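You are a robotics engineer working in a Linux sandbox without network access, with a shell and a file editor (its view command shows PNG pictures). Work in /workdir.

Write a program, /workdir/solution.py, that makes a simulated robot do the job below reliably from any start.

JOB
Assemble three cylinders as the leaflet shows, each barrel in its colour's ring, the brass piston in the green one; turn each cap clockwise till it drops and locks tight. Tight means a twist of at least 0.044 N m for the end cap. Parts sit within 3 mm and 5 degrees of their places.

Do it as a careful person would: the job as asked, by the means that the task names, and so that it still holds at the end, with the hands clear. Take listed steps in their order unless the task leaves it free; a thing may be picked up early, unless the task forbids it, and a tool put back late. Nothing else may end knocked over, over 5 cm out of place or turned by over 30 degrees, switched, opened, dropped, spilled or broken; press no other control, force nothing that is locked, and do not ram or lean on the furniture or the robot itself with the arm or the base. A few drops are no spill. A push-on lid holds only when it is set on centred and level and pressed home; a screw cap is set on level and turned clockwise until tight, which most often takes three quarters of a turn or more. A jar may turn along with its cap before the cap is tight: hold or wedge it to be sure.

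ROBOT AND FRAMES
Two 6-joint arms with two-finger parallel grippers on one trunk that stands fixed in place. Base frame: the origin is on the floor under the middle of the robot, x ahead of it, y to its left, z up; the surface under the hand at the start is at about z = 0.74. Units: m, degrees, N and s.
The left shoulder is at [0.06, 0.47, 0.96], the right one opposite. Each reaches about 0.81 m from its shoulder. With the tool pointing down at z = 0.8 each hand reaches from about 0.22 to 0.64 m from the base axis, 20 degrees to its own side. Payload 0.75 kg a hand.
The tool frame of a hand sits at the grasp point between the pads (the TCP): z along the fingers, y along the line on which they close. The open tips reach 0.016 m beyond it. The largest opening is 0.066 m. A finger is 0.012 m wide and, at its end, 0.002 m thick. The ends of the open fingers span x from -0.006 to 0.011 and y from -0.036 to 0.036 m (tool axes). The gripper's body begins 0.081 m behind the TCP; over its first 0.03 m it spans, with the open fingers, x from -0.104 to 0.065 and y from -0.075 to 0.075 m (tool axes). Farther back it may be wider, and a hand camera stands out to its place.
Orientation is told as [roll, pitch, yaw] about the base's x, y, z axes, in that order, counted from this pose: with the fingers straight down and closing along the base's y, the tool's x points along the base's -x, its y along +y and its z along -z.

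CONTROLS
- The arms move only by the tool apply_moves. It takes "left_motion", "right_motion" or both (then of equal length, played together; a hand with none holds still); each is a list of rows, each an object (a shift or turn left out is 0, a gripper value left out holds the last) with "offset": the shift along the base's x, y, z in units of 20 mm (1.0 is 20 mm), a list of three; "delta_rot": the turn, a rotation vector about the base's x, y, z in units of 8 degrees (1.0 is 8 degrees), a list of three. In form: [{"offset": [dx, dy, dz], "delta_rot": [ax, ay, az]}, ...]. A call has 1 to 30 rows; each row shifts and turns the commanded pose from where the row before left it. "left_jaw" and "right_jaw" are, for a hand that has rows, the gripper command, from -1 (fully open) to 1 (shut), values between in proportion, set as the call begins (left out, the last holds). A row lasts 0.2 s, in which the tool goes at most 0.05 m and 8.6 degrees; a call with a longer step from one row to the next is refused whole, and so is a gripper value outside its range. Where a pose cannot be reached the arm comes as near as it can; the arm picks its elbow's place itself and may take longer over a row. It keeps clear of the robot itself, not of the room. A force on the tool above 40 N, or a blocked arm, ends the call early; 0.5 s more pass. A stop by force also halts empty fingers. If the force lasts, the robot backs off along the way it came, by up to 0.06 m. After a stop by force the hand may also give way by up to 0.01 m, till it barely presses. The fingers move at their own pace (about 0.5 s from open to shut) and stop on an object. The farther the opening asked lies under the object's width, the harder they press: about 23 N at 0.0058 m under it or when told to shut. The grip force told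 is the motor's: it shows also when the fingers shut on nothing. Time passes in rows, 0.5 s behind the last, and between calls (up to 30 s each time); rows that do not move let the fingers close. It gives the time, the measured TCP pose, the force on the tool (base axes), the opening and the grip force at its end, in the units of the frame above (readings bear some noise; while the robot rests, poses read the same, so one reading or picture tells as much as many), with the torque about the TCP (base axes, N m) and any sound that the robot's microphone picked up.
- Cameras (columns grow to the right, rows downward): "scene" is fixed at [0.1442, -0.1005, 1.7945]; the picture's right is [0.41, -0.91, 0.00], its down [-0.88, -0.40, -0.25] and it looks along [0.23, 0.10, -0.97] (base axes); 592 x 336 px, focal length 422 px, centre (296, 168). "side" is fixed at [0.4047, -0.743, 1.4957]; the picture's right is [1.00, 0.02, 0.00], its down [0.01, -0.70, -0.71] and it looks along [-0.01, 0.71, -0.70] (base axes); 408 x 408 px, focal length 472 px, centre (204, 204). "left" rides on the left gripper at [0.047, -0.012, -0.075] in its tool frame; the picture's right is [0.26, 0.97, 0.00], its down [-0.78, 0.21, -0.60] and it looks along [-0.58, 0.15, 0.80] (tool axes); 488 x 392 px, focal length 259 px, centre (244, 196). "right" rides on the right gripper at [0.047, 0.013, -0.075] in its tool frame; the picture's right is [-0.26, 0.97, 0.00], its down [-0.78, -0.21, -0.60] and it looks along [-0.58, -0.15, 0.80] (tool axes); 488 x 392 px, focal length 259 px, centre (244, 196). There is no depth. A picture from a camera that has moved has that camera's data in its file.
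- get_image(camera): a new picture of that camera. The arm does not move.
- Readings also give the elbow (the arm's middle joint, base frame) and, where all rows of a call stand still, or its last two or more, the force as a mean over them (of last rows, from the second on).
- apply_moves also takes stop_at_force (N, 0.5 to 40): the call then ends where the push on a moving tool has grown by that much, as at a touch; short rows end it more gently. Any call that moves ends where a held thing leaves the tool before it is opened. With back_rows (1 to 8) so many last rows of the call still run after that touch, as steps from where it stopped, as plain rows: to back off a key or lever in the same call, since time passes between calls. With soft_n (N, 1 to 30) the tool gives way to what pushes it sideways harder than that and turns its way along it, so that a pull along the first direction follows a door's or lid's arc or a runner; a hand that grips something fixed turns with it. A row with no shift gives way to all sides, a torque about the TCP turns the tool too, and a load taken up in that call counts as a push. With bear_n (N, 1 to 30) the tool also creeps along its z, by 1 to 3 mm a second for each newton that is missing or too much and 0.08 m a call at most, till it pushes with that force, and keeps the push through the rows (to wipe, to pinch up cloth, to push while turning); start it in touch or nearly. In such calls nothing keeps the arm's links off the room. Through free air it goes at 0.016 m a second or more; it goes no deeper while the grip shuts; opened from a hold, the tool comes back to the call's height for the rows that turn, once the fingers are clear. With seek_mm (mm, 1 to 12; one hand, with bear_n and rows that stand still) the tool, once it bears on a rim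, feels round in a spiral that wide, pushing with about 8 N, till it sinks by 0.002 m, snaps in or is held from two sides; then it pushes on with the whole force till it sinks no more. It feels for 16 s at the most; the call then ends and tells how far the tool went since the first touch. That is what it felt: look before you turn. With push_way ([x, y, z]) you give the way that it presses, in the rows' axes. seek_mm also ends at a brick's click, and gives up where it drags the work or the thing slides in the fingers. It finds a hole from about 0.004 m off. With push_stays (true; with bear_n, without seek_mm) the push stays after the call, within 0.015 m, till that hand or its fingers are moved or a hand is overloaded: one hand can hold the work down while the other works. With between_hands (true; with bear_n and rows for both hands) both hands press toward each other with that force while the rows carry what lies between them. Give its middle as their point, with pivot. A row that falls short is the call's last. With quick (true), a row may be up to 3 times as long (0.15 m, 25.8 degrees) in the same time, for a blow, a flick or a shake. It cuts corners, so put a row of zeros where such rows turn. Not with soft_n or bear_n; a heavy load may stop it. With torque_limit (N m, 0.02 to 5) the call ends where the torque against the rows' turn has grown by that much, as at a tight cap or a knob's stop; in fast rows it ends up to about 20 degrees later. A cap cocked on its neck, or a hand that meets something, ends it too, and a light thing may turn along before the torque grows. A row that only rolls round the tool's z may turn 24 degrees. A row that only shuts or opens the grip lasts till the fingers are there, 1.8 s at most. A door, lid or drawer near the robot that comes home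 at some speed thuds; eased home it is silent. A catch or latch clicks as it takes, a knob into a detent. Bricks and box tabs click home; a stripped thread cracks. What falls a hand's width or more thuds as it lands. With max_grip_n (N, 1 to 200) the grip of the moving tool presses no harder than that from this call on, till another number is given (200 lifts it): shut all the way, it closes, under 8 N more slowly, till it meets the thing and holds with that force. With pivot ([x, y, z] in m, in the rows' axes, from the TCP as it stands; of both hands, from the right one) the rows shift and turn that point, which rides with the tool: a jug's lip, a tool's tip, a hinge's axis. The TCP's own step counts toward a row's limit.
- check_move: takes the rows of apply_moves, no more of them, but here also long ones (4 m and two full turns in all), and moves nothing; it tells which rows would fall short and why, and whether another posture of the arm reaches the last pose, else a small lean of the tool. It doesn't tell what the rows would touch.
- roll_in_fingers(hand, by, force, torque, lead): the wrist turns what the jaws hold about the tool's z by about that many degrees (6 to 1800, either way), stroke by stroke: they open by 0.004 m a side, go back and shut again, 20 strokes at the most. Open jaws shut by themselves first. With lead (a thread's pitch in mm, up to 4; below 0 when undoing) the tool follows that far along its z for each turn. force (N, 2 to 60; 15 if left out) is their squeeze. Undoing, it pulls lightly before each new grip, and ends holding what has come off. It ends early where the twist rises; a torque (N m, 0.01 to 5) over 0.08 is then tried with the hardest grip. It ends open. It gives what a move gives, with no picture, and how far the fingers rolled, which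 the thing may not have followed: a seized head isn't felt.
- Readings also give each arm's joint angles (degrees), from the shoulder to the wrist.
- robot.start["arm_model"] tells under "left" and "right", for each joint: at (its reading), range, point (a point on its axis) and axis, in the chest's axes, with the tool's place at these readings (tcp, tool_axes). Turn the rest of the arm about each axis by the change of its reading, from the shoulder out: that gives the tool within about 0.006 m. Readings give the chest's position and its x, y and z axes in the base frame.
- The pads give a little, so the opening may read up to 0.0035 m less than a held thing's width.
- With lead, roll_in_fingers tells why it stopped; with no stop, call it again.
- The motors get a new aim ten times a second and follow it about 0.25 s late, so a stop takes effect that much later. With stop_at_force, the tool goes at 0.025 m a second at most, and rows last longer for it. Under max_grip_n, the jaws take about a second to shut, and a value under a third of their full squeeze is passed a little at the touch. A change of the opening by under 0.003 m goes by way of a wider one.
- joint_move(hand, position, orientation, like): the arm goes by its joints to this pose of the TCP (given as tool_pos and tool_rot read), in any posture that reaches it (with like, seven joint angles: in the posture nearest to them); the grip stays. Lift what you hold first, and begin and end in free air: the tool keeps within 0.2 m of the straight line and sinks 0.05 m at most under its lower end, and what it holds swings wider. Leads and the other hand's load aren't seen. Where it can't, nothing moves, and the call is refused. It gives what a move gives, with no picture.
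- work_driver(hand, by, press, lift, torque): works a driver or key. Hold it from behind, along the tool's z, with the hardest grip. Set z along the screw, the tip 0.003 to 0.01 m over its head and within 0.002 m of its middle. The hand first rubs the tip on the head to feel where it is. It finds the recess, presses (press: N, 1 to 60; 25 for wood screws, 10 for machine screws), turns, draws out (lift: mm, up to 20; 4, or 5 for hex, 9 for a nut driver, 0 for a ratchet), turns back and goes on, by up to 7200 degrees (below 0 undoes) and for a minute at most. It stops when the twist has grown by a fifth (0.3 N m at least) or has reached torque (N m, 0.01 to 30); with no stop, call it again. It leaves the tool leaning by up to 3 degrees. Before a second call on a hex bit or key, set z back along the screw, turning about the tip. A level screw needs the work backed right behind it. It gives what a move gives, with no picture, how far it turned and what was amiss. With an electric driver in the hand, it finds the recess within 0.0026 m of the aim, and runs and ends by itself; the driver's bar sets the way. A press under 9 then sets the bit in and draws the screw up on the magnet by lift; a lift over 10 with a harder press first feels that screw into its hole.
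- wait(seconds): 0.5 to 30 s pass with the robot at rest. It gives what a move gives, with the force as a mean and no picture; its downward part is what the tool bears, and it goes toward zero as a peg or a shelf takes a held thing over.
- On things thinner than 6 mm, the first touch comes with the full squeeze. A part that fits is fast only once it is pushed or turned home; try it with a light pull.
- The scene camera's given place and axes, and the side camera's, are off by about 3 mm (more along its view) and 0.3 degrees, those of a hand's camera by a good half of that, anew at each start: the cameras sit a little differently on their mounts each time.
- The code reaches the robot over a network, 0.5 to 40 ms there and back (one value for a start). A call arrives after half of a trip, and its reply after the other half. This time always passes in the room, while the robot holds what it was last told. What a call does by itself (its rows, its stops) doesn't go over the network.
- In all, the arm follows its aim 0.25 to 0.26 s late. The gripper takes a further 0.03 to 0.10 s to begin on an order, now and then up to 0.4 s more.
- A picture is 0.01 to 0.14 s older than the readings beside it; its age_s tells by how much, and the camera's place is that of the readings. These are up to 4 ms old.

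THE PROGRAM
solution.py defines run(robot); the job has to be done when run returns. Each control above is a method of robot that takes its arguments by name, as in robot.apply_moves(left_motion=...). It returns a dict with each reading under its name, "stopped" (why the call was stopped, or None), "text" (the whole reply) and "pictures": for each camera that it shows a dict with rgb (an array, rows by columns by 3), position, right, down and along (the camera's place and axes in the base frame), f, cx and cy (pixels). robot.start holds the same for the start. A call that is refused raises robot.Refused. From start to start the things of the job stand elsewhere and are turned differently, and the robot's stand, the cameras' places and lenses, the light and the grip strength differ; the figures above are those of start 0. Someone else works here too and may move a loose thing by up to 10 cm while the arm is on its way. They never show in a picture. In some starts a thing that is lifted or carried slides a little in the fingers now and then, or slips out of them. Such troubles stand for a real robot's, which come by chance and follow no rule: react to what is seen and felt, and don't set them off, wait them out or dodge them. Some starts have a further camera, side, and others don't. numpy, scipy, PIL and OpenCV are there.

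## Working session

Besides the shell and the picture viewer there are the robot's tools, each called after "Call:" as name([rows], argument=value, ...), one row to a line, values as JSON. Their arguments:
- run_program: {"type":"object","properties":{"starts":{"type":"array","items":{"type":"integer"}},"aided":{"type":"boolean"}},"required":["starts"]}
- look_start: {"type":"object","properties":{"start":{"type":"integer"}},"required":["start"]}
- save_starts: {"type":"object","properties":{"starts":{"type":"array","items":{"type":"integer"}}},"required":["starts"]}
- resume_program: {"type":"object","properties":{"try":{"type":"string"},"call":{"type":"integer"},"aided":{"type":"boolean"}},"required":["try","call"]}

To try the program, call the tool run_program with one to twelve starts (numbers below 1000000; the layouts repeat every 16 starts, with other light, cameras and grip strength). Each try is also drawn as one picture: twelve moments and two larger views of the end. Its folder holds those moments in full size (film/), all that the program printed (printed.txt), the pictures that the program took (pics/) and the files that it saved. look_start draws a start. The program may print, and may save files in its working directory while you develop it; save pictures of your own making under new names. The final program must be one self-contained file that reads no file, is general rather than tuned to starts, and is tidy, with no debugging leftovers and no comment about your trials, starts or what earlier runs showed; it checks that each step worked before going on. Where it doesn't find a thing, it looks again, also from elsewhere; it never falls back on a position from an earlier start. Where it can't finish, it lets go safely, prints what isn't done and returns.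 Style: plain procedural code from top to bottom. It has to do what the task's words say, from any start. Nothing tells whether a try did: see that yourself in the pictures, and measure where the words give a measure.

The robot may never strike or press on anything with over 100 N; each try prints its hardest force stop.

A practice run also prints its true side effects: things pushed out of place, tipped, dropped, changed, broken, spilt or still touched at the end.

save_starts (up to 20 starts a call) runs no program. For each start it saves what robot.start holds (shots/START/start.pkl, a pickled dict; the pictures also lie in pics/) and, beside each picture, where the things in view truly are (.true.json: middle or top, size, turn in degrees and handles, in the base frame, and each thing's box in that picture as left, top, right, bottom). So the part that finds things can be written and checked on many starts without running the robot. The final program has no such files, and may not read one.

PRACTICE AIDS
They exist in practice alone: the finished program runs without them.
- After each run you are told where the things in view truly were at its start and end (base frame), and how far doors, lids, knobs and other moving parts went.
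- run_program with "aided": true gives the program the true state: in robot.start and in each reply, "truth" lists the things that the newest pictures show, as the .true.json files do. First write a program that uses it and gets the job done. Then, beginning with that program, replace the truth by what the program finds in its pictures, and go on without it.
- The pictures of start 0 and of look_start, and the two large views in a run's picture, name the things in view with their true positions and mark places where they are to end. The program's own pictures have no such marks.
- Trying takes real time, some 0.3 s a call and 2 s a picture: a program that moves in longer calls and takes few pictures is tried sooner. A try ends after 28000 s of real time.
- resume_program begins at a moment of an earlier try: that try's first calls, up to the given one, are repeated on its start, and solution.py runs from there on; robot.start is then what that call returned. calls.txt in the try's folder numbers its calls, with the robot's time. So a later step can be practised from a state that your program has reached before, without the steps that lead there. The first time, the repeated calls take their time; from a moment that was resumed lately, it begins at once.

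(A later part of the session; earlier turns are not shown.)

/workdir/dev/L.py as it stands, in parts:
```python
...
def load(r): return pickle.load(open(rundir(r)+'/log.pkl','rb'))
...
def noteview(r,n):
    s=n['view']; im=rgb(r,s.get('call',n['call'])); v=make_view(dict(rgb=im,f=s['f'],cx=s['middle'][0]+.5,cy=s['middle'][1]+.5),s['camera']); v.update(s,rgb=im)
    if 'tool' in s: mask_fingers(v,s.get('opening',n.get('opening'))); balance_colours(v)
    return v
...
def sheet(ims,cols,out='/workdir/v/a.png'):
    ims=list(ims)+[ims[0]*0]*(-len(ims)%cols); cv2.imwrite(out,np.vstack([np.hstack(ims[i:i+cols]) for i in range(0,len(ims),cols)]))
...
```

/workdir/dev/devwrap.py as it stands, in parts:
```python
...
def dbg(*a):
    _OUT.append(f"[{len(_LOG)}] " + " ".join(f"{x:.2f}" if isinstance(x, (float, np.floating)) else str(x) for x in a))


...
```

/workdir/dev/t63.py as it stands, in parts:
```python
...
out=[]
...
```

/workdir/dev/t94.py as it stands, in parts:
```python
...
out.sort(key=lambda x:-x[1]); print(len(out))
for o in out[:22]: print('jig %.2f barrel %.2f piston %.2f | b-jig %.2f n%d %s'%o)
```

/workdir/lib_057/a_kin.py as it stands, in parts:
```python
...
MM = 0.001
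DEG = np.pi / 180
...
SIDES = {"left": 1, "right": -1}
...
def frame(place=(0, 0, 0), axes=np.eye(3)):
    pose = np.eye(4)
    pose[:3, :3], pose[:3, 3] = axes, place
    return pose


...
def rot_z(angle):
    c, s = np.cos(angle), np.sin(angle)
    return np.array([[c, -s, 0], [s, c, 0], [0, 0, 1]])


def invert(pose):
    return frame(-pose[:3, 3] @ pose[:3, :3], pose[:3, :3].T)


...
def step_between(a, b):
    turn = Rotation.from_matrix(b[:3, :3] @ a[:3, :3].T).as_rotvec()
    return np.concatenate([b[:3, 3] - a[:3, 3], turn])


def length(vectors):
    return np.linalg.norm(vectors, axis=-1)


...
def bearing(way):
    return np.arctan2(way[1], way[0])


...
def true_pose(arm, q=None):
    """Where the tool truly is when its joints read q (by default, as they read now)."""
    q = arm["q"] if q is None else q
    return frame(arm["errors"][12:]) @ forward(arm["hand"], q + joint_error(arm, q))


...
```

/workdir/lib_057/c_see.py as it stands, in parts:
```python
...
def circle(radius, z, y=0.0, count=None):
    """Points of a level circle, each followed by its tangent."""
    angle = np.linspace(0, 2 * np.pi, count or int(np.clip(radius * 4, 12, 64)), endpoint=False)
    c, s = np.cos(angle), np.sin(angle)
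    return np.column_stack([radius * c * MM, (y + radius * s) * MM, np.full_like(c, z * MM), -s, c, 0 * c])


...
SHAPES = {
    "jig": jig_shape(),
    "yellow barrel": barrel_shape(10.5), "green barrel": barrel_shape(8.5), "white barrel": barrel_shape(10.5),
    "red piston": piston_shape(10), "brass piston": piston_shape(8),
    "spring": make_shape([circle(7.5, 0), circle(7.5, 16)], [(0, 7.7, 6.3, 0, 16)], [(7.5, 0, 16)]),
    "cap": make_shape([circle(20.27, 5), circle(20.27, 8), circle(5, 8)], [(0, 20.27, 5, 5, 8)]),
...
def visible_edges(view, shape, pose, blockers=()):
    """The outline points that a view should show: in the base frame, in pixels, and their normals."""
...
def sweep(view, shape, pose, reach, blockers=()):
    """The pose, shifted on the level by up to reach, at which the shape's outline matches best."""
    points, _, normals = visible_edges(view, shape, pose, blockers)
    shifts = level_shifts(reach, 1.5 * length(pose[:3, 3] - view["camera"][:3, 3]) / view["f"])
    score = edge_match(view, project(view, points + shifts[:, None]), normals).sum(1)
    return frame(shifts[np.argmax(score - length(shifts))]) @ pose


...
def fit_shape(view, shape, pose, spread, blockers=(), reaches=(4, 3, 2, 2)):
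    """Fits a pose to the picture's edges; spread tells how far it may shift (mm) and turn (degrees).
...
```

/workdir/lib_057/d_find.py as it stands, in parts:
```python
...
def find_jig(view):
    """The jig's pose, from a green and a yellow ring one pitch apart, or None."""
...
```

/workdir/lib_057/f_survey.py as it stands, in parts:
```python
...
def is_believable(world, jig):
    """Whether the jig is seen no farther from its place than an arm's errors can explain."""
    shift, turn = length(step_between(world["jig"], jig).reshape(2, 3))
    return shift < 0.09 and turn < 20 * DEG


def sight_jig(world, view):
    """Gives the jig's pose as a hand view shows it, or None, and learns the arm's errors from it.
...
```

```bash
cd /workdir; cat lib/d_find.py lib/e_plan.py; cat build.py; ls dev runs/061_start421 | head -150 | tr '\n' ' '
```

```text
# ---------------------------------------------------------------- finding things

CELL = 2 * MM
FIELD = np.stack(np.meshgrid(np.arange(0.14, 0.86, CELL), np.arange(-0.56, 0.56, CELL), [TABLE], indexing="ij"),
                 -1)[:, :, 0]
# Hue in degrees, narrowness, and the saturation at which a colour counts fully.
COLOURS = {"red": (-7, 2, 0.5), "cap": (51, 3, 0.4), "brass": (65, 1.2, 0.15), "yellow": (83, 2.5, 0.3),
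           "green": (154, 1.5, 0.3), "mat": (-139, 1, 0.3)}


def tint(view):
    """Each pixel's colour regardless of its brightness, as a complex number."""
    if "tint" not in view:
        r, g, b = np.log(view["image"] + 8).transpose(2, 0, 1)
        view["tint"] = r - g + 1j * (g - b)
    return view["tint"]


def colour_map(view, colour):
    """How much each pixel looks like the colour, from 0 to 1."""
    if colour not in view:
        if colour == "white":
            value = np.minimum((0.22 - abs(tint(view))) / 0.08, (view["image"][..., 1] - 100) / 40)
        else:
            hue, narrowness, full = COLOURS[colour]
            turned = tint(view) * np.complex64(np.exp(-1j * hue * DEG))
            value = (turned.real - narrowness * abs(turned.imag)) / full
        view[colour] = np.clip(value, 0, 1) * view["clear"]
    return view[colour]


def zone_kernel(*zones):
    """A filter for maps of the field that adds up the means of round zones (weight, inner, outer radius)."""
    half = int(max(zone[2] for zone in zones) / CELL) + 1
    radius = np.hypot(*np.mgrid[-half:half + 1, -half:half + 1]) * CELL
    masks = [(weight, (radius >= inner) & (radius < outer)) for weight, inner, outer in zones]
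    return sum(weight * mask / mask.sum() for weight, mask in masks)


def find_jig(view):
    """The jig's pose, from a green and a yellow ring one pitch apart, or None."""
    pixels = project(view, FIELD + (0, 0, PLATE + 7 * MM))
    kernel = zone_kernel((1, 20 * MM, 28 * MM), (-1, 0, 15 * MM), (-1, 32 * MM, 36 * MM))
    green, yellow = (cv2.filter2D(np.sqrt(sample(colour_map(view, colour), pixels)), -1, kernel).ravel()
                     for colour in ("green", "yellow"))
    places = FIELD.reshape(-1, 3) + (0, 0, PLATE)
    middle = places[green.argmax()]
    yellow *= abs(length(places - middle) - RING_PITCH) < 8 * MM
    if green.max() < 0.25 or yellow.max() < 0.3:
        return None
    return frame(middle, rot_z(bearing(places[yellow.argmax()] - middle) - np.pi / 2))


def find_leaflet(views, jig):
    """The leaflet's pose, as that of the white sheet that stands out best against the mat."""
    depth, width, height = LEAFLET
    slope = np.array([[depth, 0, height] / np.hypot(depth, height), [0, 1, 0]])
    best = np.array([jig[0, 3] + 0.3, jig[1, 3], 0])
    for pitch, count in ((16 * MM, 12), (6 * MM, 4), (3 * MM, 3)):
        border = [np.vstack([grid([inset], np.linspace(-0.95, 0.95, 16) * width),
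                             grid(np.linspace(0.02, 0.15, 8), [inset - width, width - inset])]) @ slope - (depth, 0, 0)
                  for inset in (pitch + 2 * MM, -pitch - 2 * MM)]
        steps = np.arange(-count, count + 1) * pitch
        places = grid(best[0] + steps, best[1] + steps, [TABLE])
        turns = best[2] + steps / width * 0.7
        score = np.zeros((len(turns), len(places)))
        for view, (i, turn) in itertools.product(views, enumerate(turns)):
            contrast = colour_map(view, "white") - colour_map(view, "mat")
            inside, outside = (sample(contrast, project(view, points @ rot_z(turn).T + places[:, None])).sum(1)
                               for points in border)
            score[i] += inside - outside
        i, j = np.unravel_index(score.argmax(), score.shape)
        best = np.r_[places[j, :2], turns[i]]
    return frame((*best[:2], TABLE), rot_z(best[2]))


def cover(view, mask, points, border=1):
    """Blanks in a mask of the picture all that lies among these points."""
    hull = cv2.convexHull(np.round(np.clip(project(view, points), -20000, 20000)).astype(np.int32))
    cv2.fillConvexPoly(mask, hull, 0)
    cv2.polylines(mask, [hull], True, 0, border)


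def likeness(view, kind):
    """How much each pixel looks like a part of this kind, from 0 to 1."""
    size = 4 * int(2 * view["f"] * MM / (view["camera"][2, 3] - TABLE)) + 7
    if kind == "spring":
        others = sum(colour_map(view, colour) for colour in ("red", "cap", "brass", "green", "white"))
        lit = cv2.morphologyEx(view["image"][..., 2], cv2.MORPH_CLOSE, np.ones((size, size))) > 65
        plain = np.clip(1 - cv2.blur(others, (size, size)), 0.3, 1)
        return np.clip(4 * darkness(view, size) - 0.15, 0, 1) * lit * plain
    if kind == "white barrel":
        white = cv2.morphologyEx(colour_map(view, "white"), cv2.MORPH_CLOSE, np.ones((size, size)))
        return white * np.clip(8 * darkness(view, size), 0, 1.5)
    return colour_map(view, kind.split()[0])


def ground(world, kind, place):
    """The height at which a part would stand here. Till all the stand's places are known, any cap is on one."""
    if np.all(abs(carry(invert(world["jig"]), place)[:2]) < (0.04, 0.126)):
        return TABLE + PLATE
    on_stand = any(length(pose[:2, 3] - place[:2]) < 25 * MM for pose in world["stand"])
    return TABLE + STAND * (on_stand or (kind == "cap" and len(world["stand"]) < len(RINGS)))


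def is_ringed(view, pose):
    """Whether a thin dark line runs all round the place of a spring, with nothing coloured inside."""
    middle = carry(pose, (0, 0, 8 * MM))
    scale = view["f"] * MM / max(carry(invert(view["camera"]), middle)[2], 0.05)
    pixels = project(view, middle) + scale * np.arange(4, 12, 0.5)[:, None, None] * circle(1, 0, count=36)[:, :2] / MM
    shown = sample(view["clear"], pixels).min(0) > 0.99
    dark = sample(darkness(view, 4 * int(scale / 2) + 5), pixels).max(0)
    coloured = sum(sample(colour_map(view, colour), pixels[:6]).mean() for colour in ("red", "brass", "cap"))
    return shown.mean() > 0.4 and np.percentile(dark[shown], 10) > 0.045 and coloured < 0.15


def silhouette_match(view, kind, pose):
    """Correlation of a piston's silhouette with its colour and a lack of blue, times the share that is in view."""
    bare, far = np.ones((2, *view["clear"].shape), np.uint8)
    for (radius, bottom, top), (mask, more) in itertools.product(SHAPES[kind]["walls"], ((bare, 0), (far, 7))):
        rims = np.vstack([circle(radius + more, z) for z in (bottom - more, top + more)])
        cover(view, mask, carry(pose, rims[:, :3]))
    share = sample(view["clear"], project(view, carry(pose, SHAPES[kind]["edges"][:, :3]))).mean()
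    if share < 0.5:
        return 0.0
    near = (far == 0) & (view["clear"] > 0)
    a, b = 1 - bare[near], colour_map(view, kind.split()[0])[near] - view["image"][near][:, 2] / 100
    return float(share * np.mean((a - a.mean()) * b) / (a.std() * np.hypot(b.std(), 0.1) + 1e-6))


def looks_right(view, kind, pose):
    """Whether a part's top has its colour."""
    if kind == "spring":
        return has_fallen(pose) or is_ringed(view, pose)
    radius, height = np.array(SIZES[kind]) / MM
    if has_fallen(pose):
        face = segment((0, 0, 2), (0, 0, height - 1), 20)
    else:
        face = circle(radius - 2, 4.2) if "piston" in kind else circle(18.8, height)
    pixels = project(view, carry(pose, face[:, :3]))
    return sample(colour_map(view, kind.split()[0]), pixels).sum() > 0.45 * sample(view["clear"], pixels).sum()


def depth_spread(kind):
    """How far a fit may move a part along the line of sight; the distance of a small part hardly shows."""
    return 1.0 if SIZES[kind][0] > 15 * MM else 0.05


def leaning(kind, pose, yaw, cant):
    """The pose of a part that rests in the same place, but leans by cant toward the bearing yaw."""
    axes = rot_z(yaw) @ rot_y(cant) @ rot_z(bearing(pose[:, 0]) - yaw)
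    canted = frame(carry(pose, (0, 0, 6 * MM)) - 6 * MM * axes[:, 2], axes)
    return raised(canted, lowest(kind, pose) - lowest(kind, canted))


def locate_upright(view, kind, guess, reach):
    return locate(view, kind, guess, reach, (4, 4, depth_spread(kind), 0.5, 0.5, 0.01))


def locate_fallen(view, kind, guess, reach):
    """Locates a part that lies on its side; a piston is judged by its silhouette, as its edges are dim."""
    fits = [locate(view, kind, leaning(kind, guess, yaw, FALLEN[kind]), reach, (4, 4, 0.05, 0.5, 0.5, 15))
            for yaw in YAWS[::2]]
    if "piston" in kind:
        fits = [(pose, silhouette_match(view, kind, pose)) for pose, _ in fits]
    return max(fits, key=lambda fit: fit[1])


def locate_anyhow(view, kind, guess, reach):
    """Locates a part that may also be propped up on the white edge of the jig or the tray, or may have fallen over."""
    pose, score = locate_upright(view, kind, leaning(kind, guess, 0, 0) if has_fallen(guess) else guess, reach)
    beside = project(view, pose[:3, 3] + circle(SIZES[kind][0] / MM + 3, 0)[:, :3])
    fits = [(pose, score)]
    if score < 0.75 and ("piston" not in kind or sample(colour_map(view, "white"), beside).mean() > 0.05):
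        fits += [locate(view, kind, leaning(kind, pose, yaw, 18 * DEG), 4 * MM,
                        (5, 5, depth_spread(kind), 10, 10, 0.01)) for yaw in YAWS[::6]]
    if score < 0.6 and kind in FALLEN:
        fallen = locate_fallen(view, kind, guess, reach)
        if fallen[1] > 0.63 and (kind == "spring" or fallen[1] > silhouette_match(view, kind, pose)):
            fits.append(fallen)
    return max(fits, key=lambda fit: fit[1] + 0.1 * (fit is fits[0]))


def spot_parts(world, view, kind, locator):
    """The loose parts of one kind that a view seems to show."""
    radius, height = SIZES[kind]
    marks = likeness(view, kind).astype(np.float32)
    cover(view, marks, carry(world["leaflet"], LEAFLET * [(x, y, 1 - abs(x)) for x in (-1, 0, 1) for y in (-1, 1)]))
    for part in world["fitted"]:
        cover(view, marks, carry(part["pose"], SHAPES[part["kind"]]["edges"][:, :3]), 3)
    for ring in RINGS if radius < 15 * MM else ():
        cover(view, marks, carry(ring_pose(world["jig"], ring), circle(28, 4)[:, :3]), 3)
    middle = FIELD + (0, 0, STAND / 2 * (kind == "cap") + height * (0.3 if "piston" in kind else 0.6))
    kernel = zone_kernel((1, 0, radius), (-1.5, radius + 7 * MM, radius + 13 * MM))
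    response = cv2.filter2D(sample(marks, project(view, middle)), -1, kernel)
    eye = view["camera"][:3, 3]
    response *= (length(FIELD - world["jig"][:3, 3]) < 0.46) & (length(FIELD - eye) < 1.6 * (eye[2] - TABLE))
    peaks = (response > 0.2) & (response == cv2.dilate(response, np.ones((15, 15))))
    parts = []
    for place in middle[peaks][np.argsort(-response[peaks])][:12]:
        guess = frame((*place[:2], ground(world, kind, place)))
        pose, score = locator(view, kind, guess, 0.75 * radius)
        if looks_right(view, kind, pose):
            parts.append({"kind": kind, "pose": pose, "score": score, "range": length(place - eye)})
            parts[-1]["resp"] = response[tuple(np.round((place[:2] - FIELD[0, 0, :2]) / CELL).astype(int))]  #D
    return parts


# ---------------------------------------------------------------- planning

YAWS = np.arange(0, 360, 10) * DEG
TILTS = np.array([-40, -34, -27, -20, -10, 0, 10, 20, 30, 36, 42, 47, 52, 57]) * DEG
SIGHT = np.array([-0.44, 0, 0.9])
HOPELESS = 60.0
BODY = np.vstack([grid([-104, -62], np.linspace(-75, 75, 5), [-95, -140]),
                  grid([-20, 22, 65], np.linspace(-75, 75, 5), [-81]), grid([38, 60], [-24, 0, 24], [-68]),
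                  grid([-40, 40], [-40, 40], [-160, -230])]) * MM
FINGER = np.vstack([tip + np.linspace(0, 1, 9)[:, None] ** 1.6 * np.subtract(root, tip) for tip, root in [
    ((-1.2, 0, 16.6), (-21, 5.6, -40)), ((-1.2, 2.6, 16.6), (-21, 27, -40)), ((4, 2.6, 16.5), (0, 27, -40)),
    ((10, 2.6, 16.4), (20, 27, -40)), ((10, 0, 16.4), (20, 6, -40))]])
# An obstacle is an upright box with rounded corners: x, y, yaw, half length, half width, radius, top.
ROBOT_STAND = (-0.33, 0, 0, 0.5, 1, 0, TABLE + 0.09)
# The robot keeps these points of its hand this far from its stand.
KNUCKLES, KEEP_OFF = np.array([(0, 30, -45), (0, -30, -45)]) * MM, 43 * MM


def box(pose, half_length, half_width, radius, height):
    return (*pose[:2, 3], bearing(pose[:, 0]), half_length, half_width, radius, pose[2, 3] + height)


def obstacles(world, but=None):
    """All that stands on the table, but for the parts at one place."""
    boxes = [ROBOT_STAND]
    if world["jig"] is not None:
        boxes += [box(world["jig"], 0.04, 0.126, 0, 0)]
        boxes += [box(ring_pose(world["jig"], ring), 0, 0, 27.2 * MM, 7.8 * MM) for ring in RINGS]
    if world["leaflet"] is not None:
        boxes += [box(world["leaflet"], LEAFLET[0] * (1 - level), LEAFLET[1], 0, LEAFLET[2] * (level + 0.1))
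                  for level in np.arange(0, 1, 0.1)]
    boxes += [box(pose, 0, 0, 30 * MM, 0) for pose in world["stand"]]
    for part in world["loose"] + world["fitted"]:
        if but is None or length(part["pose"][:2, 3] - but[:2]) > 6 * MM:
            size = SIZES[part["kind"]]
            boxes += [box(part["pose"], 0, 0, size[0], size[1])]
    return np.array(boxes)


def gap(points, boxes):
    """The least distance between the points and the boxes; below zero if a point is inside one."""
    x, y, yaw, half_length, half_width, radius, top = boxes.T
    dx, dy = points[:, :1] - x, points[:, 1:2] - y
    a = abs(dx * np.cos(yaw) + dy * np.sin(yaw)) - half_length
    b = abs(dy * np.cos(yaw) - dx * np.sin(yaw)) - half_width
    beside = np.hypot(np.maximum(a, 0), np.maximum(b, 0)) + np.minimum(np.maximum(a, b), 0) - radius
    return np.maximum(beside, points[:, 2:] - top).min()


def finger_gap(pose, opening, boxes):
    return gap(carry(pose, np.vstack([on_finger(FINGER, side, opening) for side in (-1, 1)]) * MM), boxes)


def body_gap(pose, boxes):
    points = carry(pose, BODY)
    return min(gap(points, boxes), points[:, 2].min() - TABLE - 8 * MM)


def stand_gap(arm, q):
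    return gap(carry(forward(arm["hand"], q), KNUCKLES), np.array([ROBOT_STAND])) - KEEP_OFF


def hand_pose(place, yaw, tilt, back=0.0):
    """The pose that pinches at the place, or stands back from it along the camera's line of sight.

    The fingers close on the level; with a tilt below zero the camera is on the upper side.
    """
    axes = rot_z(yaw) @ rot_y(np.pi - tilt)
    return frame(place - axes @ (PINCH + back * SIGHT), axes)


def strain(arm, pose, opening, boxes):
    """How awkward a pose is: a stretched arm, a straight wrist, joints near their ends, little room."""
    q = joints_for(arm, pose)
    spare = np.minimum(q - JOINT_LOW, JOINT_HIGH - q) / DEG
    if spare.min() < 0:
        return HOPELESS
    lacks = np.r_[(np.array([10, 9.5, 31, 30, 23, 12]) - spare) / (5, 3, 12, 20, 9, 6),
                  (7 - finger_gap(pose, opening, boxes) / MM) / 2, (20 - body_gap(pose, boxes) / MM) / 4,
                  (12 - stand_gap(arm, q) / MM) / 4,
                  [4 - length(q - failed) / (10 * DEG) for failed in arm["shunned"]]]
    return min(np.sum(np.maximum(lacks, 0) ** 2) + 0.2 * q[3] ** 2, HOPELESS)


def detour(arm, pose):
    return 0.15 * abs(inverse(arm["hand"], pose) - arm["q"]).max() + 0.3 * arm["parked"]


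def route(arm, goal, boxes):
    """Joints that lead up, across and down to the goal, as low as is clear of the obstacles."""
    start = true_pose(arm, arm["aim"])
    margin = 0.015 if arm["held"] is None else 0.03
    best_room, best_path = -1.0, None
    for height, inward in sorted(grid([0.07, 0.09, 0.12, 0.17, 0.32], [0, 0.06, 0.12]), key=sum):
        ends = [raised(pose, max(TABLE + height - pose[2, 3], 0)) for pose in (start, goal)]
        first, last = (within_range([joints_for(arm, low), joints_for(arm, high)])[1]
                       for low, high in zip((start, goal), ends))
        poses = []
        for t in np.linspace(0, 1, len(poses_between(arm["hand"], first, last)) + 2):
            pose = true_pose(arm, first + t * (last - first))
            pose[:3, 3] -= inward * np.sin(np.pi * t) * outward(arm, pose[:3, 3])[:, 0]
            pose[2, 3] = (1 - t) * ends[0][2, 3] + t * ends[1][2, 3]
            poses.append(pose)
        path = np.unwrap([joints_for(arm, pose) for pose in poses], axis=0)
        room = min(min(finger_gap(pose, arm["opening"], boxes) - margin, body_gap(pose, boxes) - 0.02)
                   for pose in poses[1:-1])
        room -= max(np.max(JOINT_LOW - path), np.max(path - JOINT_HIGH), 3 * DEG) - 3 * DEG
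        if room > best_room:
            best_room, best_path = room, path
        if room >= 0:
            break
    return best_path


def travel(world, arm, goal, opening=None):
    """Takes the hand to a pose in free air, with the other arm out of the way."""
    for other in world["arms"]:
        if other is not arm:
            park(world, other)
    arm["parked"] = False
    follow_route(world, arm, goal, opening)


def follow_route(world, arm, goal, opening=None):
    across = route(arm, goal, obstacles(world))
    up = line(arm, true_pose(arm, arm["aim"]), true_pose(arm, across[0]), 0.02)
    down = line(arm, true_pose(arm, across[-1]), goal, 0.015)
    drive(arm, [*up, *across, *down], **({} if opening is None else jaw_order(arm, opening)))


def park(world, arm):
    if not arm["parked"]:
        follow_route(world, arm, hand_pose(np.array([0.36, 0.44 * SIDES[arm["hand"]], TABLE + 0.29]), 0, 0))
        arm["parked"] = True


def viewpoint(world, arms, place, back, yaws=YAWS[::2], tilts=TILTS, best_tilt=-27 * DEG):
    """The arm and the pose that suit best for a look at the place."""
    boxes = obstacles(world)
    options = []
    for arm, yaw, tilt in itertools.product(arms, yaws, tilts):
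        pose = hand_pose(place, yaw, tilt, back)
        cost = strain(arm, pose, FULL_OPENING, boxes) + detour(arm, pose) + 3 * abs(tilt - best_tilt)
        options.append((cost, arm, pose))
    cost, arm, pose = min(options, key=lambda option: option[0])
    return (arm, pose) if cost < HOPELESS / 3 else (None, None)
import sys,glob,re
# build.py [exp/file.py | dev | final] [out]
mode=sys.argv[1]; out=sys.argv[2] if len(sys.argv)>2 else 'solution.py'
src=''.join(open(f).read() for f in sorted(glob.glob('/workdir/lib/*.py')))
if mode=='final': src=''.join(l for l in src.splitlines(True) if not l.rstrip().endswith('#D'))
else:
    if mode!='dev': src+='\n\n'+open(mode).read()
    src+=open('/workdir/dev/devwrap.py').read()
compile(src,out,'exec'); open(out,'w').write(src)
dev: L.py base0.py bias.py bore.pkl d.sh devwrap.py e ed.py fitjig.py inner.pkl ins.png ins.py ins2.png jigviews.pkl jt.py layouts.pkl layouts.py lint.py lw.py m.py m1.png m2.png m3.png m4.png m5.png m6.png m7.png mont.py pic.py pk.py plot.py rect.py s seq.py show.py sm.py spr.pkl spr2.pkl strip.py t1.py t10.py t11.py t12.py t13.py t14.py t15.py t16.py t17.py t18.py t19.py t2.py t20.py t21.py t22.py t23.py t24.py t25.py t26.py t27.py t28.py t29.py t3.py t30.py t31.py t32.py t33.py t34.py t35.py t36.py t37.py t38.py t39.py t4.py t40.py t41.py t41b.py t42.py t43.py t44.py t45.py t46.py t47.py t48.py t5.py t50.py t51.py t52.py t53.py t54.py t55.py t56.py t57.py t58.py t59.py t6.py t60.py t61.py t62.py t63.pkl t63.py t64.py t65.py t66.py t67.py t68.py t69.py t7.py t70.py t71.py t72.py t73.py t74.py t75.py t76.py t77.py t78.py t79.py t8.py t80.py t81.py t82.py t83.py t84.py t85.py t85.txt t86.py t87.pkl t87.py t88.py t89.py t9.py t90.py t91.py t92.py t93.py t94.py t95.py t96.py tr.py tt.py vis0.py vs.py  runs/061_start421: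 calls.txt dbg.txt film film.png log.pkl 
```

```bash
cd /workdir; cat dev/devwrap.py; cat dev/L.py; cat dev/vs.py | head -50; cat dev/t96.py
```

```text
# ================================================================ development only
import pickle as _pk, time as _time, traceback as _tb
np.set_printoptions(precision=2, suppress=True, linewidth=200)
_LOG = []
_NOTES = []
_TRUTH = {}
_OUT = []


def dbg(*a):
    _OUT.append(f"[{len(_LOG)}] " + " ".join(f"{x:.2f}" if isinstance(x, (float, np.floating)) else str(x) for x in a))


def note(tag, **k):
    _NOTES.append(dict(k, tag=tag, call=len(_LOG)))


def slim(view):
    return {k: view[k] for k in ("camera", "tool", "q", "f", "middle", "call", "opening") if k in view}


_NAMES = {"yellow barrel": "wide-bore barrel", "white barrel": "wide-bore barrel", "green barrel": "narrow-bore barrel", "red piston": "large piston",
          "brass piston": "small piston", "spring": "coil spring", "cap": "end cap"}


def _near(pose, kind):
    c = [t for t in _TRUTH["last"] or [] if t["name"] == _NAMES[kind]]
    return min(c, key=lambda t: length(np.array(t["centre"]) - pose[:3, 3])) if c else None


def tru(pose, kind):
    t = _near(pose, kind)
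    return "" if t is None else "T<%s %d,%d,%d y%d t%d>" % (kind.split()[-1], *np.round(np.array(t["centre"]) * 1000), t["yaw"], t["tilt"])


def phase_error(pose, kind, offset):
    t = _near(pose, kind)
    return None if t is None else (bearing(pose[:, 0]) / DEG - t["yaw"] - offset + 60) % 120 - 60


def show_parts(world):
    dbg("PARTS", " | ".join("%s %d,%d %.2f" % (p["kind"], *(p["pose"][:2, 3] * 1000), p["score"]) for p in sorted(world["loose"], key=lambda p: p["kind"])))


class _Proxy:
    def __init__(s, r):
        s._r = r; s.start = r.start; s.Refused = r.Refused
        s._old = []
        if "REPLAY" in globals():
            import glob, os
            d = "/workdir/runs/" + REPLAY[0]; D = _pk.load(open(d + "/log.pkl", "rb")); s.start = D["start"]; s._old = D["log"][:REPLAY[1]]
            F = sorted((f for f in glob.glob(d + "/pics/*.png") if "/000_" not in f), key=lambda f: int(os.path.basename(f).split("_")[0]))
            for l in D["log"][::-1]:
                if l[0] == "get_image" and not isinstance(l[2], str):
                    for p in l[2]["pictures"].values():
                        if "file" not in p: p["file"] = F.pop()
        _TRUTH["last"] = s.start.get("truth")

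    def __getattr__(s, n):
        f = getattr(s._r, n)

        def g(**k):
            try:
                if len(_LOG) < len(s._old):
                    m, _, r = s._old[len(_LOG)]; assert m == n, ("replay differs", len(_LOG), m, n)
                    if isinstance(r, str): raise s.Refused(r)
                    for p in r["pictures"].values(): p["rgb"] = cv2.imread(p["file"])[:, :, ::-1].copy()
                else: r = f(**k)
            except s._r.Refused as e:
                _LOG.append((n, k, str(e))); dbg("REFUSED", n, e); raise
            c = dict(r)
            c["pictures"] = {a: {x: y for x, y in p.items() if x != "rgb"} for a, p in (r.get("pictures") or {}).items()}
            _LOG.append((n, k, c))
            if r.get("truth"): _TRUTH["last"] = r["truth"]
            if r.get("stopped"): dbg("STOPPED", r["stopped"])
            if r.get("sound"): dbg("SOUND", r["sound"])
            return r
        return g


_run = run


def run(robot):
    t = _time.time()
    try:
        robot = _Proxy(robot); _run(robot)
    except Exception:
        dbg(_tb.format_exc()); print(_tb.format_exc()[-600:])
    finally:
        _pk.dump(dict(start=robot.start, log=_LOG, notes=_NOTES), open("log.pkl", "wb"))
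        open("dbg.txt", "w").write("\n".join(_OUT) + "\n")
        print("calls", len(_LOG), "real", round(_time.time() - t), "cpu", round(_time.process_time()))
import glob,pickle,sys,os
exec(''.join(open(f).read() for f in sorted(glob.glob('/workdir/lib/*.py'))))
np.set_printoptions(precision=2,suppress=True,linewidth=220)
U=np.repeat([MM,DEG],3)
def dbg(*a): print(*[f"{x:.2f}" if isinstance(x,(float,np.floating)) else x for x in a])
def note(*a,**k): pass
def slim(v): return None
def rundir(r): return r if os.path.isdir(r) else glob.glob(f'/workdir/runs/{r}')[0]
def load(r): return pickle.load(open(rundir(r)+'/log.pkl','rb'))
_PF={}
def picfile(r,call):
    if r not in _PF:
        F=sorted((f for f in glob.glob(rundir(r)+'/pics/*.png') if '/000_' not in f),key=lambda f:int(os.path.basename(f).split('_')[0]))
        _PF[r]=dict(zip([i+1 for i,l in enumerate(load(r)['log']) if l[0]=='get_image'][::-1],F[::-1]))
    return _PF[r][call]
def rgb(r,call): return cv2.imread(picfile(r,call))[:,:,::-1].copy()
def mask_fingers(view,opening):
    for side, corners in itertools.product((-1, 1), (FINGER_CORNERS, KNUCKLE_CORNERS)):
        pixels = project(view, carry(view['tool'], on_finger(corners, side, opening) * MM))
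        hull = cv2.convexHull(np.round(pixels).astype(np.int32))
        cv2.fillConvexPoly(view["clear"], hull, 0); cv2.polylines(view["clear"], [hull], True, 0, 7)
def noteview(r,n):
    s=n['view']; im=rgb(r,s.get('call',n['call'])); v=make_view(dict(rgb=im,f=s['f'],cx=s['middle'][0]+.5,cy=s['middle'][1]+.5),s['camera']); v.update(s,rgb=im)
    if 'tool' in s: mask_fingers(v,s.get('opening',n.get('opening'))); balance_colours(v)
    return v
def trace(D,h):
    out=[];P=None
    for i,(n,k,r) in enumerate(D['log']):
        if isinstance(r,str): continue
        if n=='joint_move' and k['hand']==h: P=frame(k['position'],Rotation.from_euler('xyz',k['orientation'],degrees=True).as_matrix()@rot_y(np.pi)); path=[inverse(h,P)]
        elif n=='apply_moves' and h+'_motion' in k and P is not None:
            path=[]
            for w in k[h+'_motion']:
                P=nudged(P,np.r_[np.round(np.array(w.get('offset',[0,0,0]))*.02,4),np.round(np.array(w.get('delta_rot',[0,0,0]))*8,2)*DEG]); path.append(inverse(h,P))
        else: continue
        a={'hand':h}; take_readings(a,r); out.append(dict(i=i+1,path=np.array(path),c=path[-1],q=a['q'],r=r,k=k,tau=jacobian(a['q']).T@np.r_[r[h+'_force'],r[h+'_torque']]))
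    return out
def crop(v,centre,half,size=300,pts=(),text='',gamma=1):
    u=project(v,np.asarray(centre)); s=size/2/half
    M=np.array([[s,0,size/2-s*u[0]],[0,s,size/2-s*u[1]]])
    im=cv2.warpAffine((255*(v.get('rgb',v['image'])[:,:,::-1]/255.)**gamma).astype(np.uint8),M,(size,size),flags=cv2.INTER_CUBIC)
    for P,col in zip(pts,[(255,0,255),(255,255,0),(0,255,255),(0,0,255)]):
        for p in P@M[:,:2].T+M[:,2]: cv2.circle(im,(int(p[0]*16),int(p[1]*16)),12,col,-1,cv2.LINE_AA,4)
    cv2.putText(im,text,(3,13),0,.42,(0,255,255),1); return im
def sheet(ims,cols,out='/workdir/v/a.png'):
    ims=list(ims)+[ims[0]*0]*(-len(ims)%cols); cv2.imwrite(out,np.vstack([np.hstack(ims[i:i+cols]) for i in range(0,len(ims),cols)]))
def truth_parts(D,call):
    """kind -> list of true things, as last seen up to this call"""
    out=[]
    for t in D['log'][call-1][2].get('truth',[]):
        k={'wide-bore barrel':'yellow barrel','narrow-bore barrel':'green barrel','large piston':'red piston','small piston':'brass piston','coil spring':'spring','end cap':'cap'}.get(t['name'])
        if k: out.append((k,np.array(t['centre'])-(0,0,SIZES[k][1]/2),t))
    return out
def all_truth(D,name):
    return [t for l in D['log'] if not isinstance(l[2],str) for t in l[2].get('truth',[]) if t['name']==name]
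def tru(*a): return ''
import cv2,numpy as np
a,b=cv2.imread('../v/b.png'),cv2.imread('../v/a.png'); w=max(a.shape[1],b.shape[1]); P=lambda x:np.pad(x,((0,0),(0,w-x.shape[1]),(0,0))); cv2.imwrite('../v/a.png',np.vstack([P(a),P(b)]))
from L import *
X=[]
for d in sorted(sum([glob.glob('/workdir/runs/%s*'%a) for a in sys.argv[1:]],[])):
    r=d.split('/')[-1]; D=load(r); LG=D['log']
    for n in D['notes']:
        if n['tag']=='lower' and n['kind']=='cap':
            i=n['call']-1; j=i-len(n['trail']); h='left' if 'left_motion' in LG[i][1] else 'right'
            P=[]
            for c in (j,i):
                a={'hand':h}; take_readings(a,LG[c-(LG[c][0]=='get_image')][2]); P.append(forward(h,a['q']))
            O=outward(a,n['place']); g=lambda c,nm:min([t for t in LG[c][2]['truth'] if nm in t['name']],key=lambda t:length(np.array(t['centre'])-n['place']))
            k=max(c for c in range(j,i+1) if g(c,'end cap')['centre'][2]>.7835)
            off=lambda c:((np.array(g(c,'end cap')['centre'])-g(c,'barrel')['centre'])@O)[:2]*1000
            X.append([*(step_between(*P)[3:]@O)[:2]/DEG,g(j,'end cap')['tilt'],g(i,'end cap')['tilt'],*off(k),*off(i),g(i,'end cap')['centre'][2]*1000-783,n['trail'][-1][2],*n['trail'][k-j-1][:2]])
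X=np.array(X); print('turn r,t | tilt0 tilt1 | off before r,t | off end | ztrue zbelieved | believed off before'); print(X.mean(0)); print(X.std(0)); print(np.std(X[:,4:6]-X[:,10:12],0),np.std(X[:,8]-X[:,9]))
```

```bash
cd /workdir/dev; ls ../runs/061_start421 ../runs/061_start421/pics | head -30 | tr '\n' ' '; df -h /workdir | tail -1; ls ../runs | wc -l; ls -d ../runs/*/pics | wc -l; cat > t97.py <<'EOF'
from L import *
r=sys.argv[1]; D=load(r); ims=[]
jig=[n for n in D['notes'] if n['tag']=='mat'][0]['jig']; print(jig[:3,3], bearing(jig[:,0])/DEG)
N=[n for n in D['notes'] if n['tag']=='survey']+[n for n in D['notes'] if n['tag']=='axis'][2:4]
for n in N:
    v=noteview(r,n); cam=D['log'][v['call']-1][1]['camera']
    if cam!=sys.argv[2]: continue
    im=v['rgb'][:,:,::-1].copy()
    P=visible_edges(v,SHAPES['jig'],jig)[1]
    for p in P: cv2.circle(im,(int(p[0]),int(p[1])),1,(255,0,255),-1)
    f=find_jig(v); t=''
    if f is not None:
        g=sweep(v,SHAPES['jig'],f,8*MM); s,sh,_=fit_shape(v,SHAPES['jig'],g,(20,20,20,5,5,5),(),(6,4,3,2,2))
        Q=visible_edges(v,SHAPES['jig'],s)[1]
        for p in Q: cv2.circle(im,(int(p[0]),int(p[1])),1,(0,255,255),-1)
        t='%.2f n%d'%(sh,len(Q)); print(v['call'],step_between(jig,f)/U,step_between(jig,s)/U,sh,len(Q))
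    cv2.putText(im,'%d %s'%(v['call'],t),(3,15),0,.55,(0,255,255),1); ims.append(im)
sheet(ims,3)
EOF
python3 t97.py 061_start421 right
```

```text
../runs/061_start421: calls.txt dbg.txt film film.png log.pkl pics printed.txt solution.py  ../runs/061_start421/pics: 000_left.json 000_left.png 000_right.json 000_right.png 000_scene.json 000_scene.png 000_side.json 000_side.png 006_scene.json 006_scene.png 008_left.json 008_left.png 009_left.json 009_left.png 012_left.json 012_left.png 014_left.json 014_left.png 018_right.json /dev/vda        252G   10G   72G  13% /
259
259
[0.42 0.02 0.75] 0.35878248481343117
16 [-10.04  10.83   0.01   0.    -0.    -3.15] [-11.11  12.07  -0.69   0.96   1.03  -3.92] 0.6353591160220995 721
```

View /workdir/v/a.png

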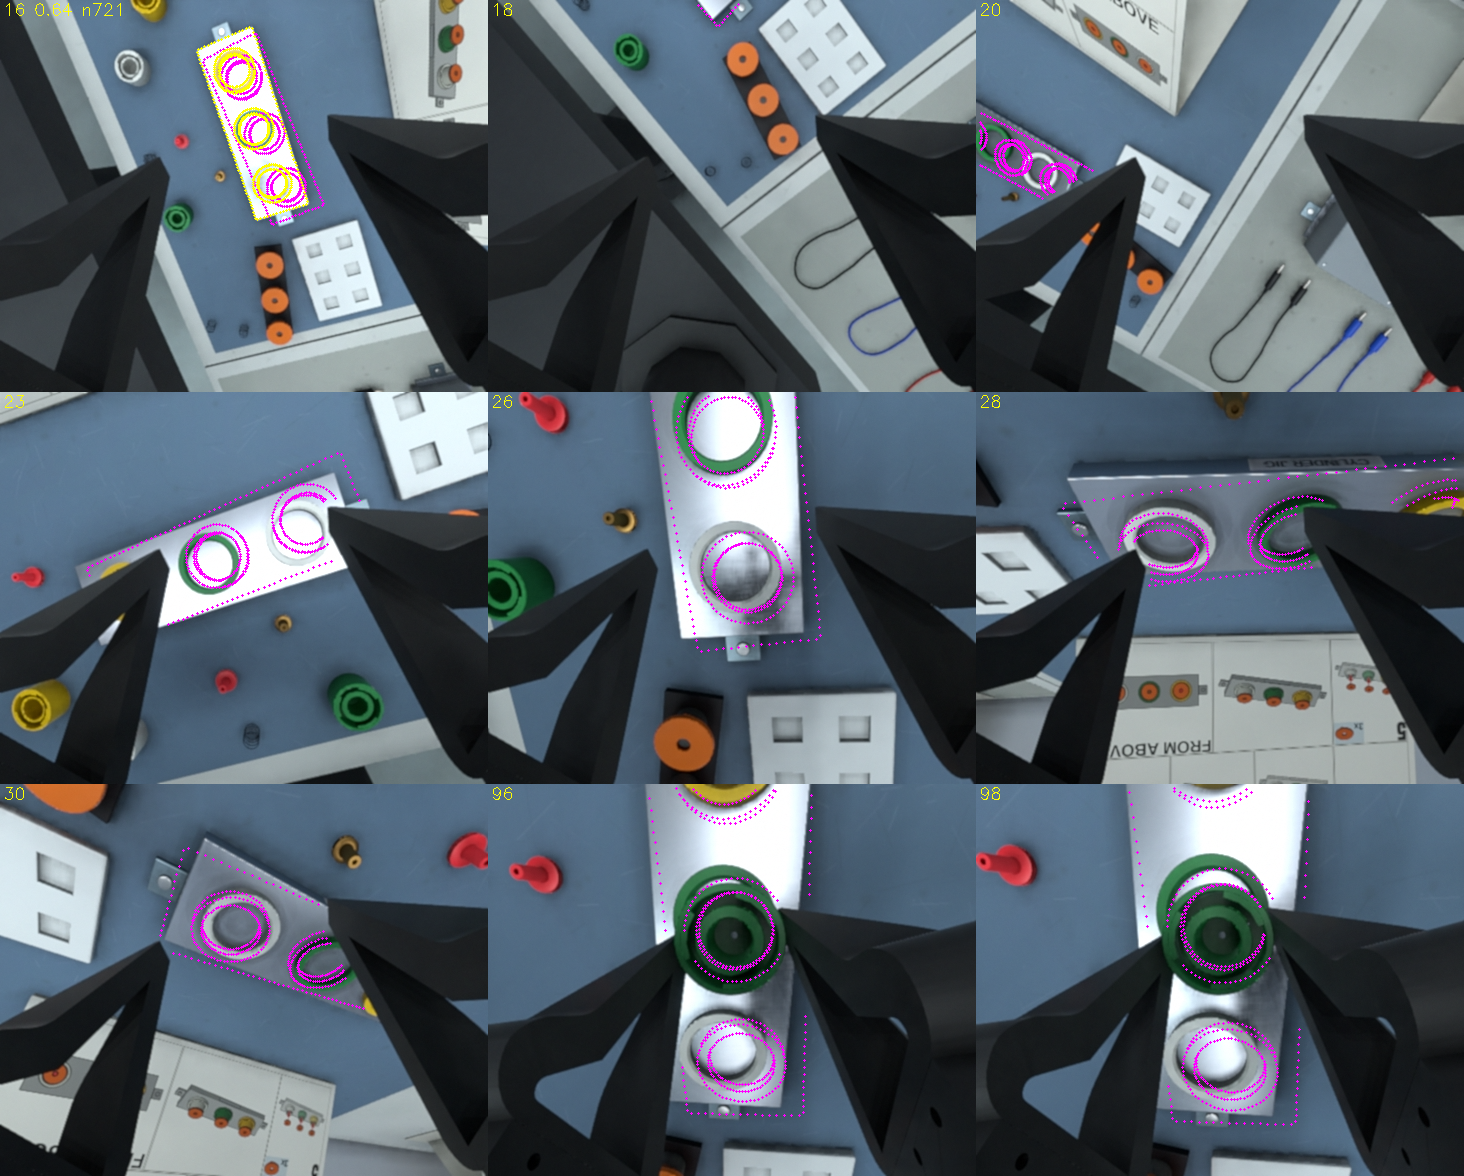

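```bash
cd /workdir/dev; cat > t98.py <<'EOF'
import glob,re,collections,numpy as np
C=collections.Counter(); F=[]
for d in sorted(glob.glob('/workdir/runs/0[3-6]*/dbg.txt')):
    t=open(d).read()
    if 'PARTS' not in t: continue
    t=t.split('PARTS')[0]
    for h in ('left','right'):
        S=[(int(c),float(s)) for c,s in re.findall(r'\[(\d+)\]\s+jig %s ([\d.]+)'%h,t)]
        if not S: continue
        ok={c for c,s in S if s>=.68}; C[len(ok)]+=1; F.append(S[0][1])
        if len(ok)<4 or S[0][1]<.7: print(d.split('/')[-2],h,S)
print(sorted(C.items())); print(np.percentile(F,[0,1,5,25,50]))
EOF
python3 t98.py
```

```text
034_start13 left [(13, 0.52), (21, 0.94), (21, 0.93), (34, 0.87), (37, 0.92), (39, 0.87), (41, 0.96)]
035_start13 left [(13, 0.57), (21, 0.95), (21, 0.93), (34, 0.9), (37, 0.93), (39, 0.85), (41, 0.96)]
036_start13 left [(13, 0.53), (21, 0.94), (21, 0.92), (34, 0.87), (37, 0.91), (39, 0.87), (41, 0.96)]
044_start11013 right [(16, 0.85), (20, 0.91), (20, 0.08), (20, 0.08), (20, 0.13)]
053_start40004 left [(8, 0.68), (12, 0.8), (20, 0.68), (20, 0.8), (33, 0.9), (36, 0.89), (38, 0.82), (40, 0.92)]
061_start421 right [(16, 0.64), (20, 0.64)]
[(0, 1), (2, 1), (5, 21), (6, 150), (7, 125)]
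[0.52   0.6379 0.82   0.87   0.91  ]
```

```bash
cd /workdir; dev/e <<'EOF'
sub('f','''    guesses = [world["jig"]] if arm["sightings"] else []
    found = find_jig(view) if rough else None
    if found is not None and is_believable(world, found):
        guesses.append(found)
    guesses = [sweep(view, shape, guess, 8 * MM if rough else 4 * MM, blockers) for guess in guesses
''','''    guesses, reach = [world["jig"]], 8 * MM if rough else 4 * MM
    if not arm["sightings"]:
        guesses, reach = [world["jig"] @ frame(axes=rot_z(turn * DEG)) for turn in (-5, 0, 5)], 30 * MM
    found = find_jig(view) if rough else None
    if found is not None and is_believable(world, found):
        guesses.append(found)
    guesses = [sweep(view, shape, guess, reach, blockers) for guess in guesses
''')
EOF
cd dev; cat > t99.py <<'EOF'
from L import *
import L,time
from multiprocessing import Pool
L.dbg=lambda *a:None
def one(d):
    cv2.setNumThreads(1)
    r=d.split('/')[-2]; D=load(r)
    M=[n for n in D['notes'] if n['tag']=='mat']
    if not M: return []
    jig=M[0]['jig']; out=[]
    for h in SIDES:
        N=[n for n in D['notes'] if n['tag']=='survey' and D['log'][n['view']['call']-1][1]['camera']==h]
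        if len(N)<6: continue
        for mode,sel in (('all',N),('probes',N[3:])):
            arm=dict(hand=h,errors=np.zeros(15),sightings=[],mount=invert(N[0]['view']['tool'])@N[0]['view']['camera'])
            world=dict(jig=jig,fitted=[]); worst=0; t=time.process_time(); got=''
            for n in sel:
                v=noteview(r,n); v.update(arm=arm,held=None); ref=n['view']['tool']
                s=sight_jig(world,v); got+='-' if s is None else '+'
                if s is not None: worst=max(worst,length((ref@invert(v['tool'])@s-jig)[:3,3])/MM)
            e=max(length((true_pose(arm,n['view']['q'])-n['view']['tool'])[:3,3])/MM for n in N[3:])
            out.append((r,h,mode,got,round(worst,1),round(e,1),round(time.process_time()-t,1)))
    return out
if __name__=='__main__':
    R=sum(Pool(os.cpu_count()).map(one,sorted(sum([glob.glob('/workdir/runs/%s*/log.pkl'%a) for a in sys.argv[1:]],[]))),[])
    import collections
    for m in ('all','probes'): print(m,collections.Counter(x[3] for x in R if x[2]==m),np.max([x[6] for x in R if x[2]==m]))
    for x in R:
        if x[4]>7 or x[5]>3 or x[3].count('+')<3: print(x)
EOF
nproc; time OMP_NUM_THREADS=1 OPENBLAS_NUM_THREADS=1 python3 t99.py 04[3-9] 05 06
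```

```text
2
all Counter({'+-+++++': 145, '+--++++': 9, '++-++++': 4, '--+++++': 3}) 0.8
probes Counter({'++++': 161}) 0.8
('061_start421', 'right', 'all', '--+++++', np.float64(29.5), np.float64(8.6), 0.6)
('061_start421', 'right', 'probes', '++++', np.float64(10.6), np.float64(8.6), 0.5)
real	1m48.934s
user	3m10.972s
sys	0m7.309s
```

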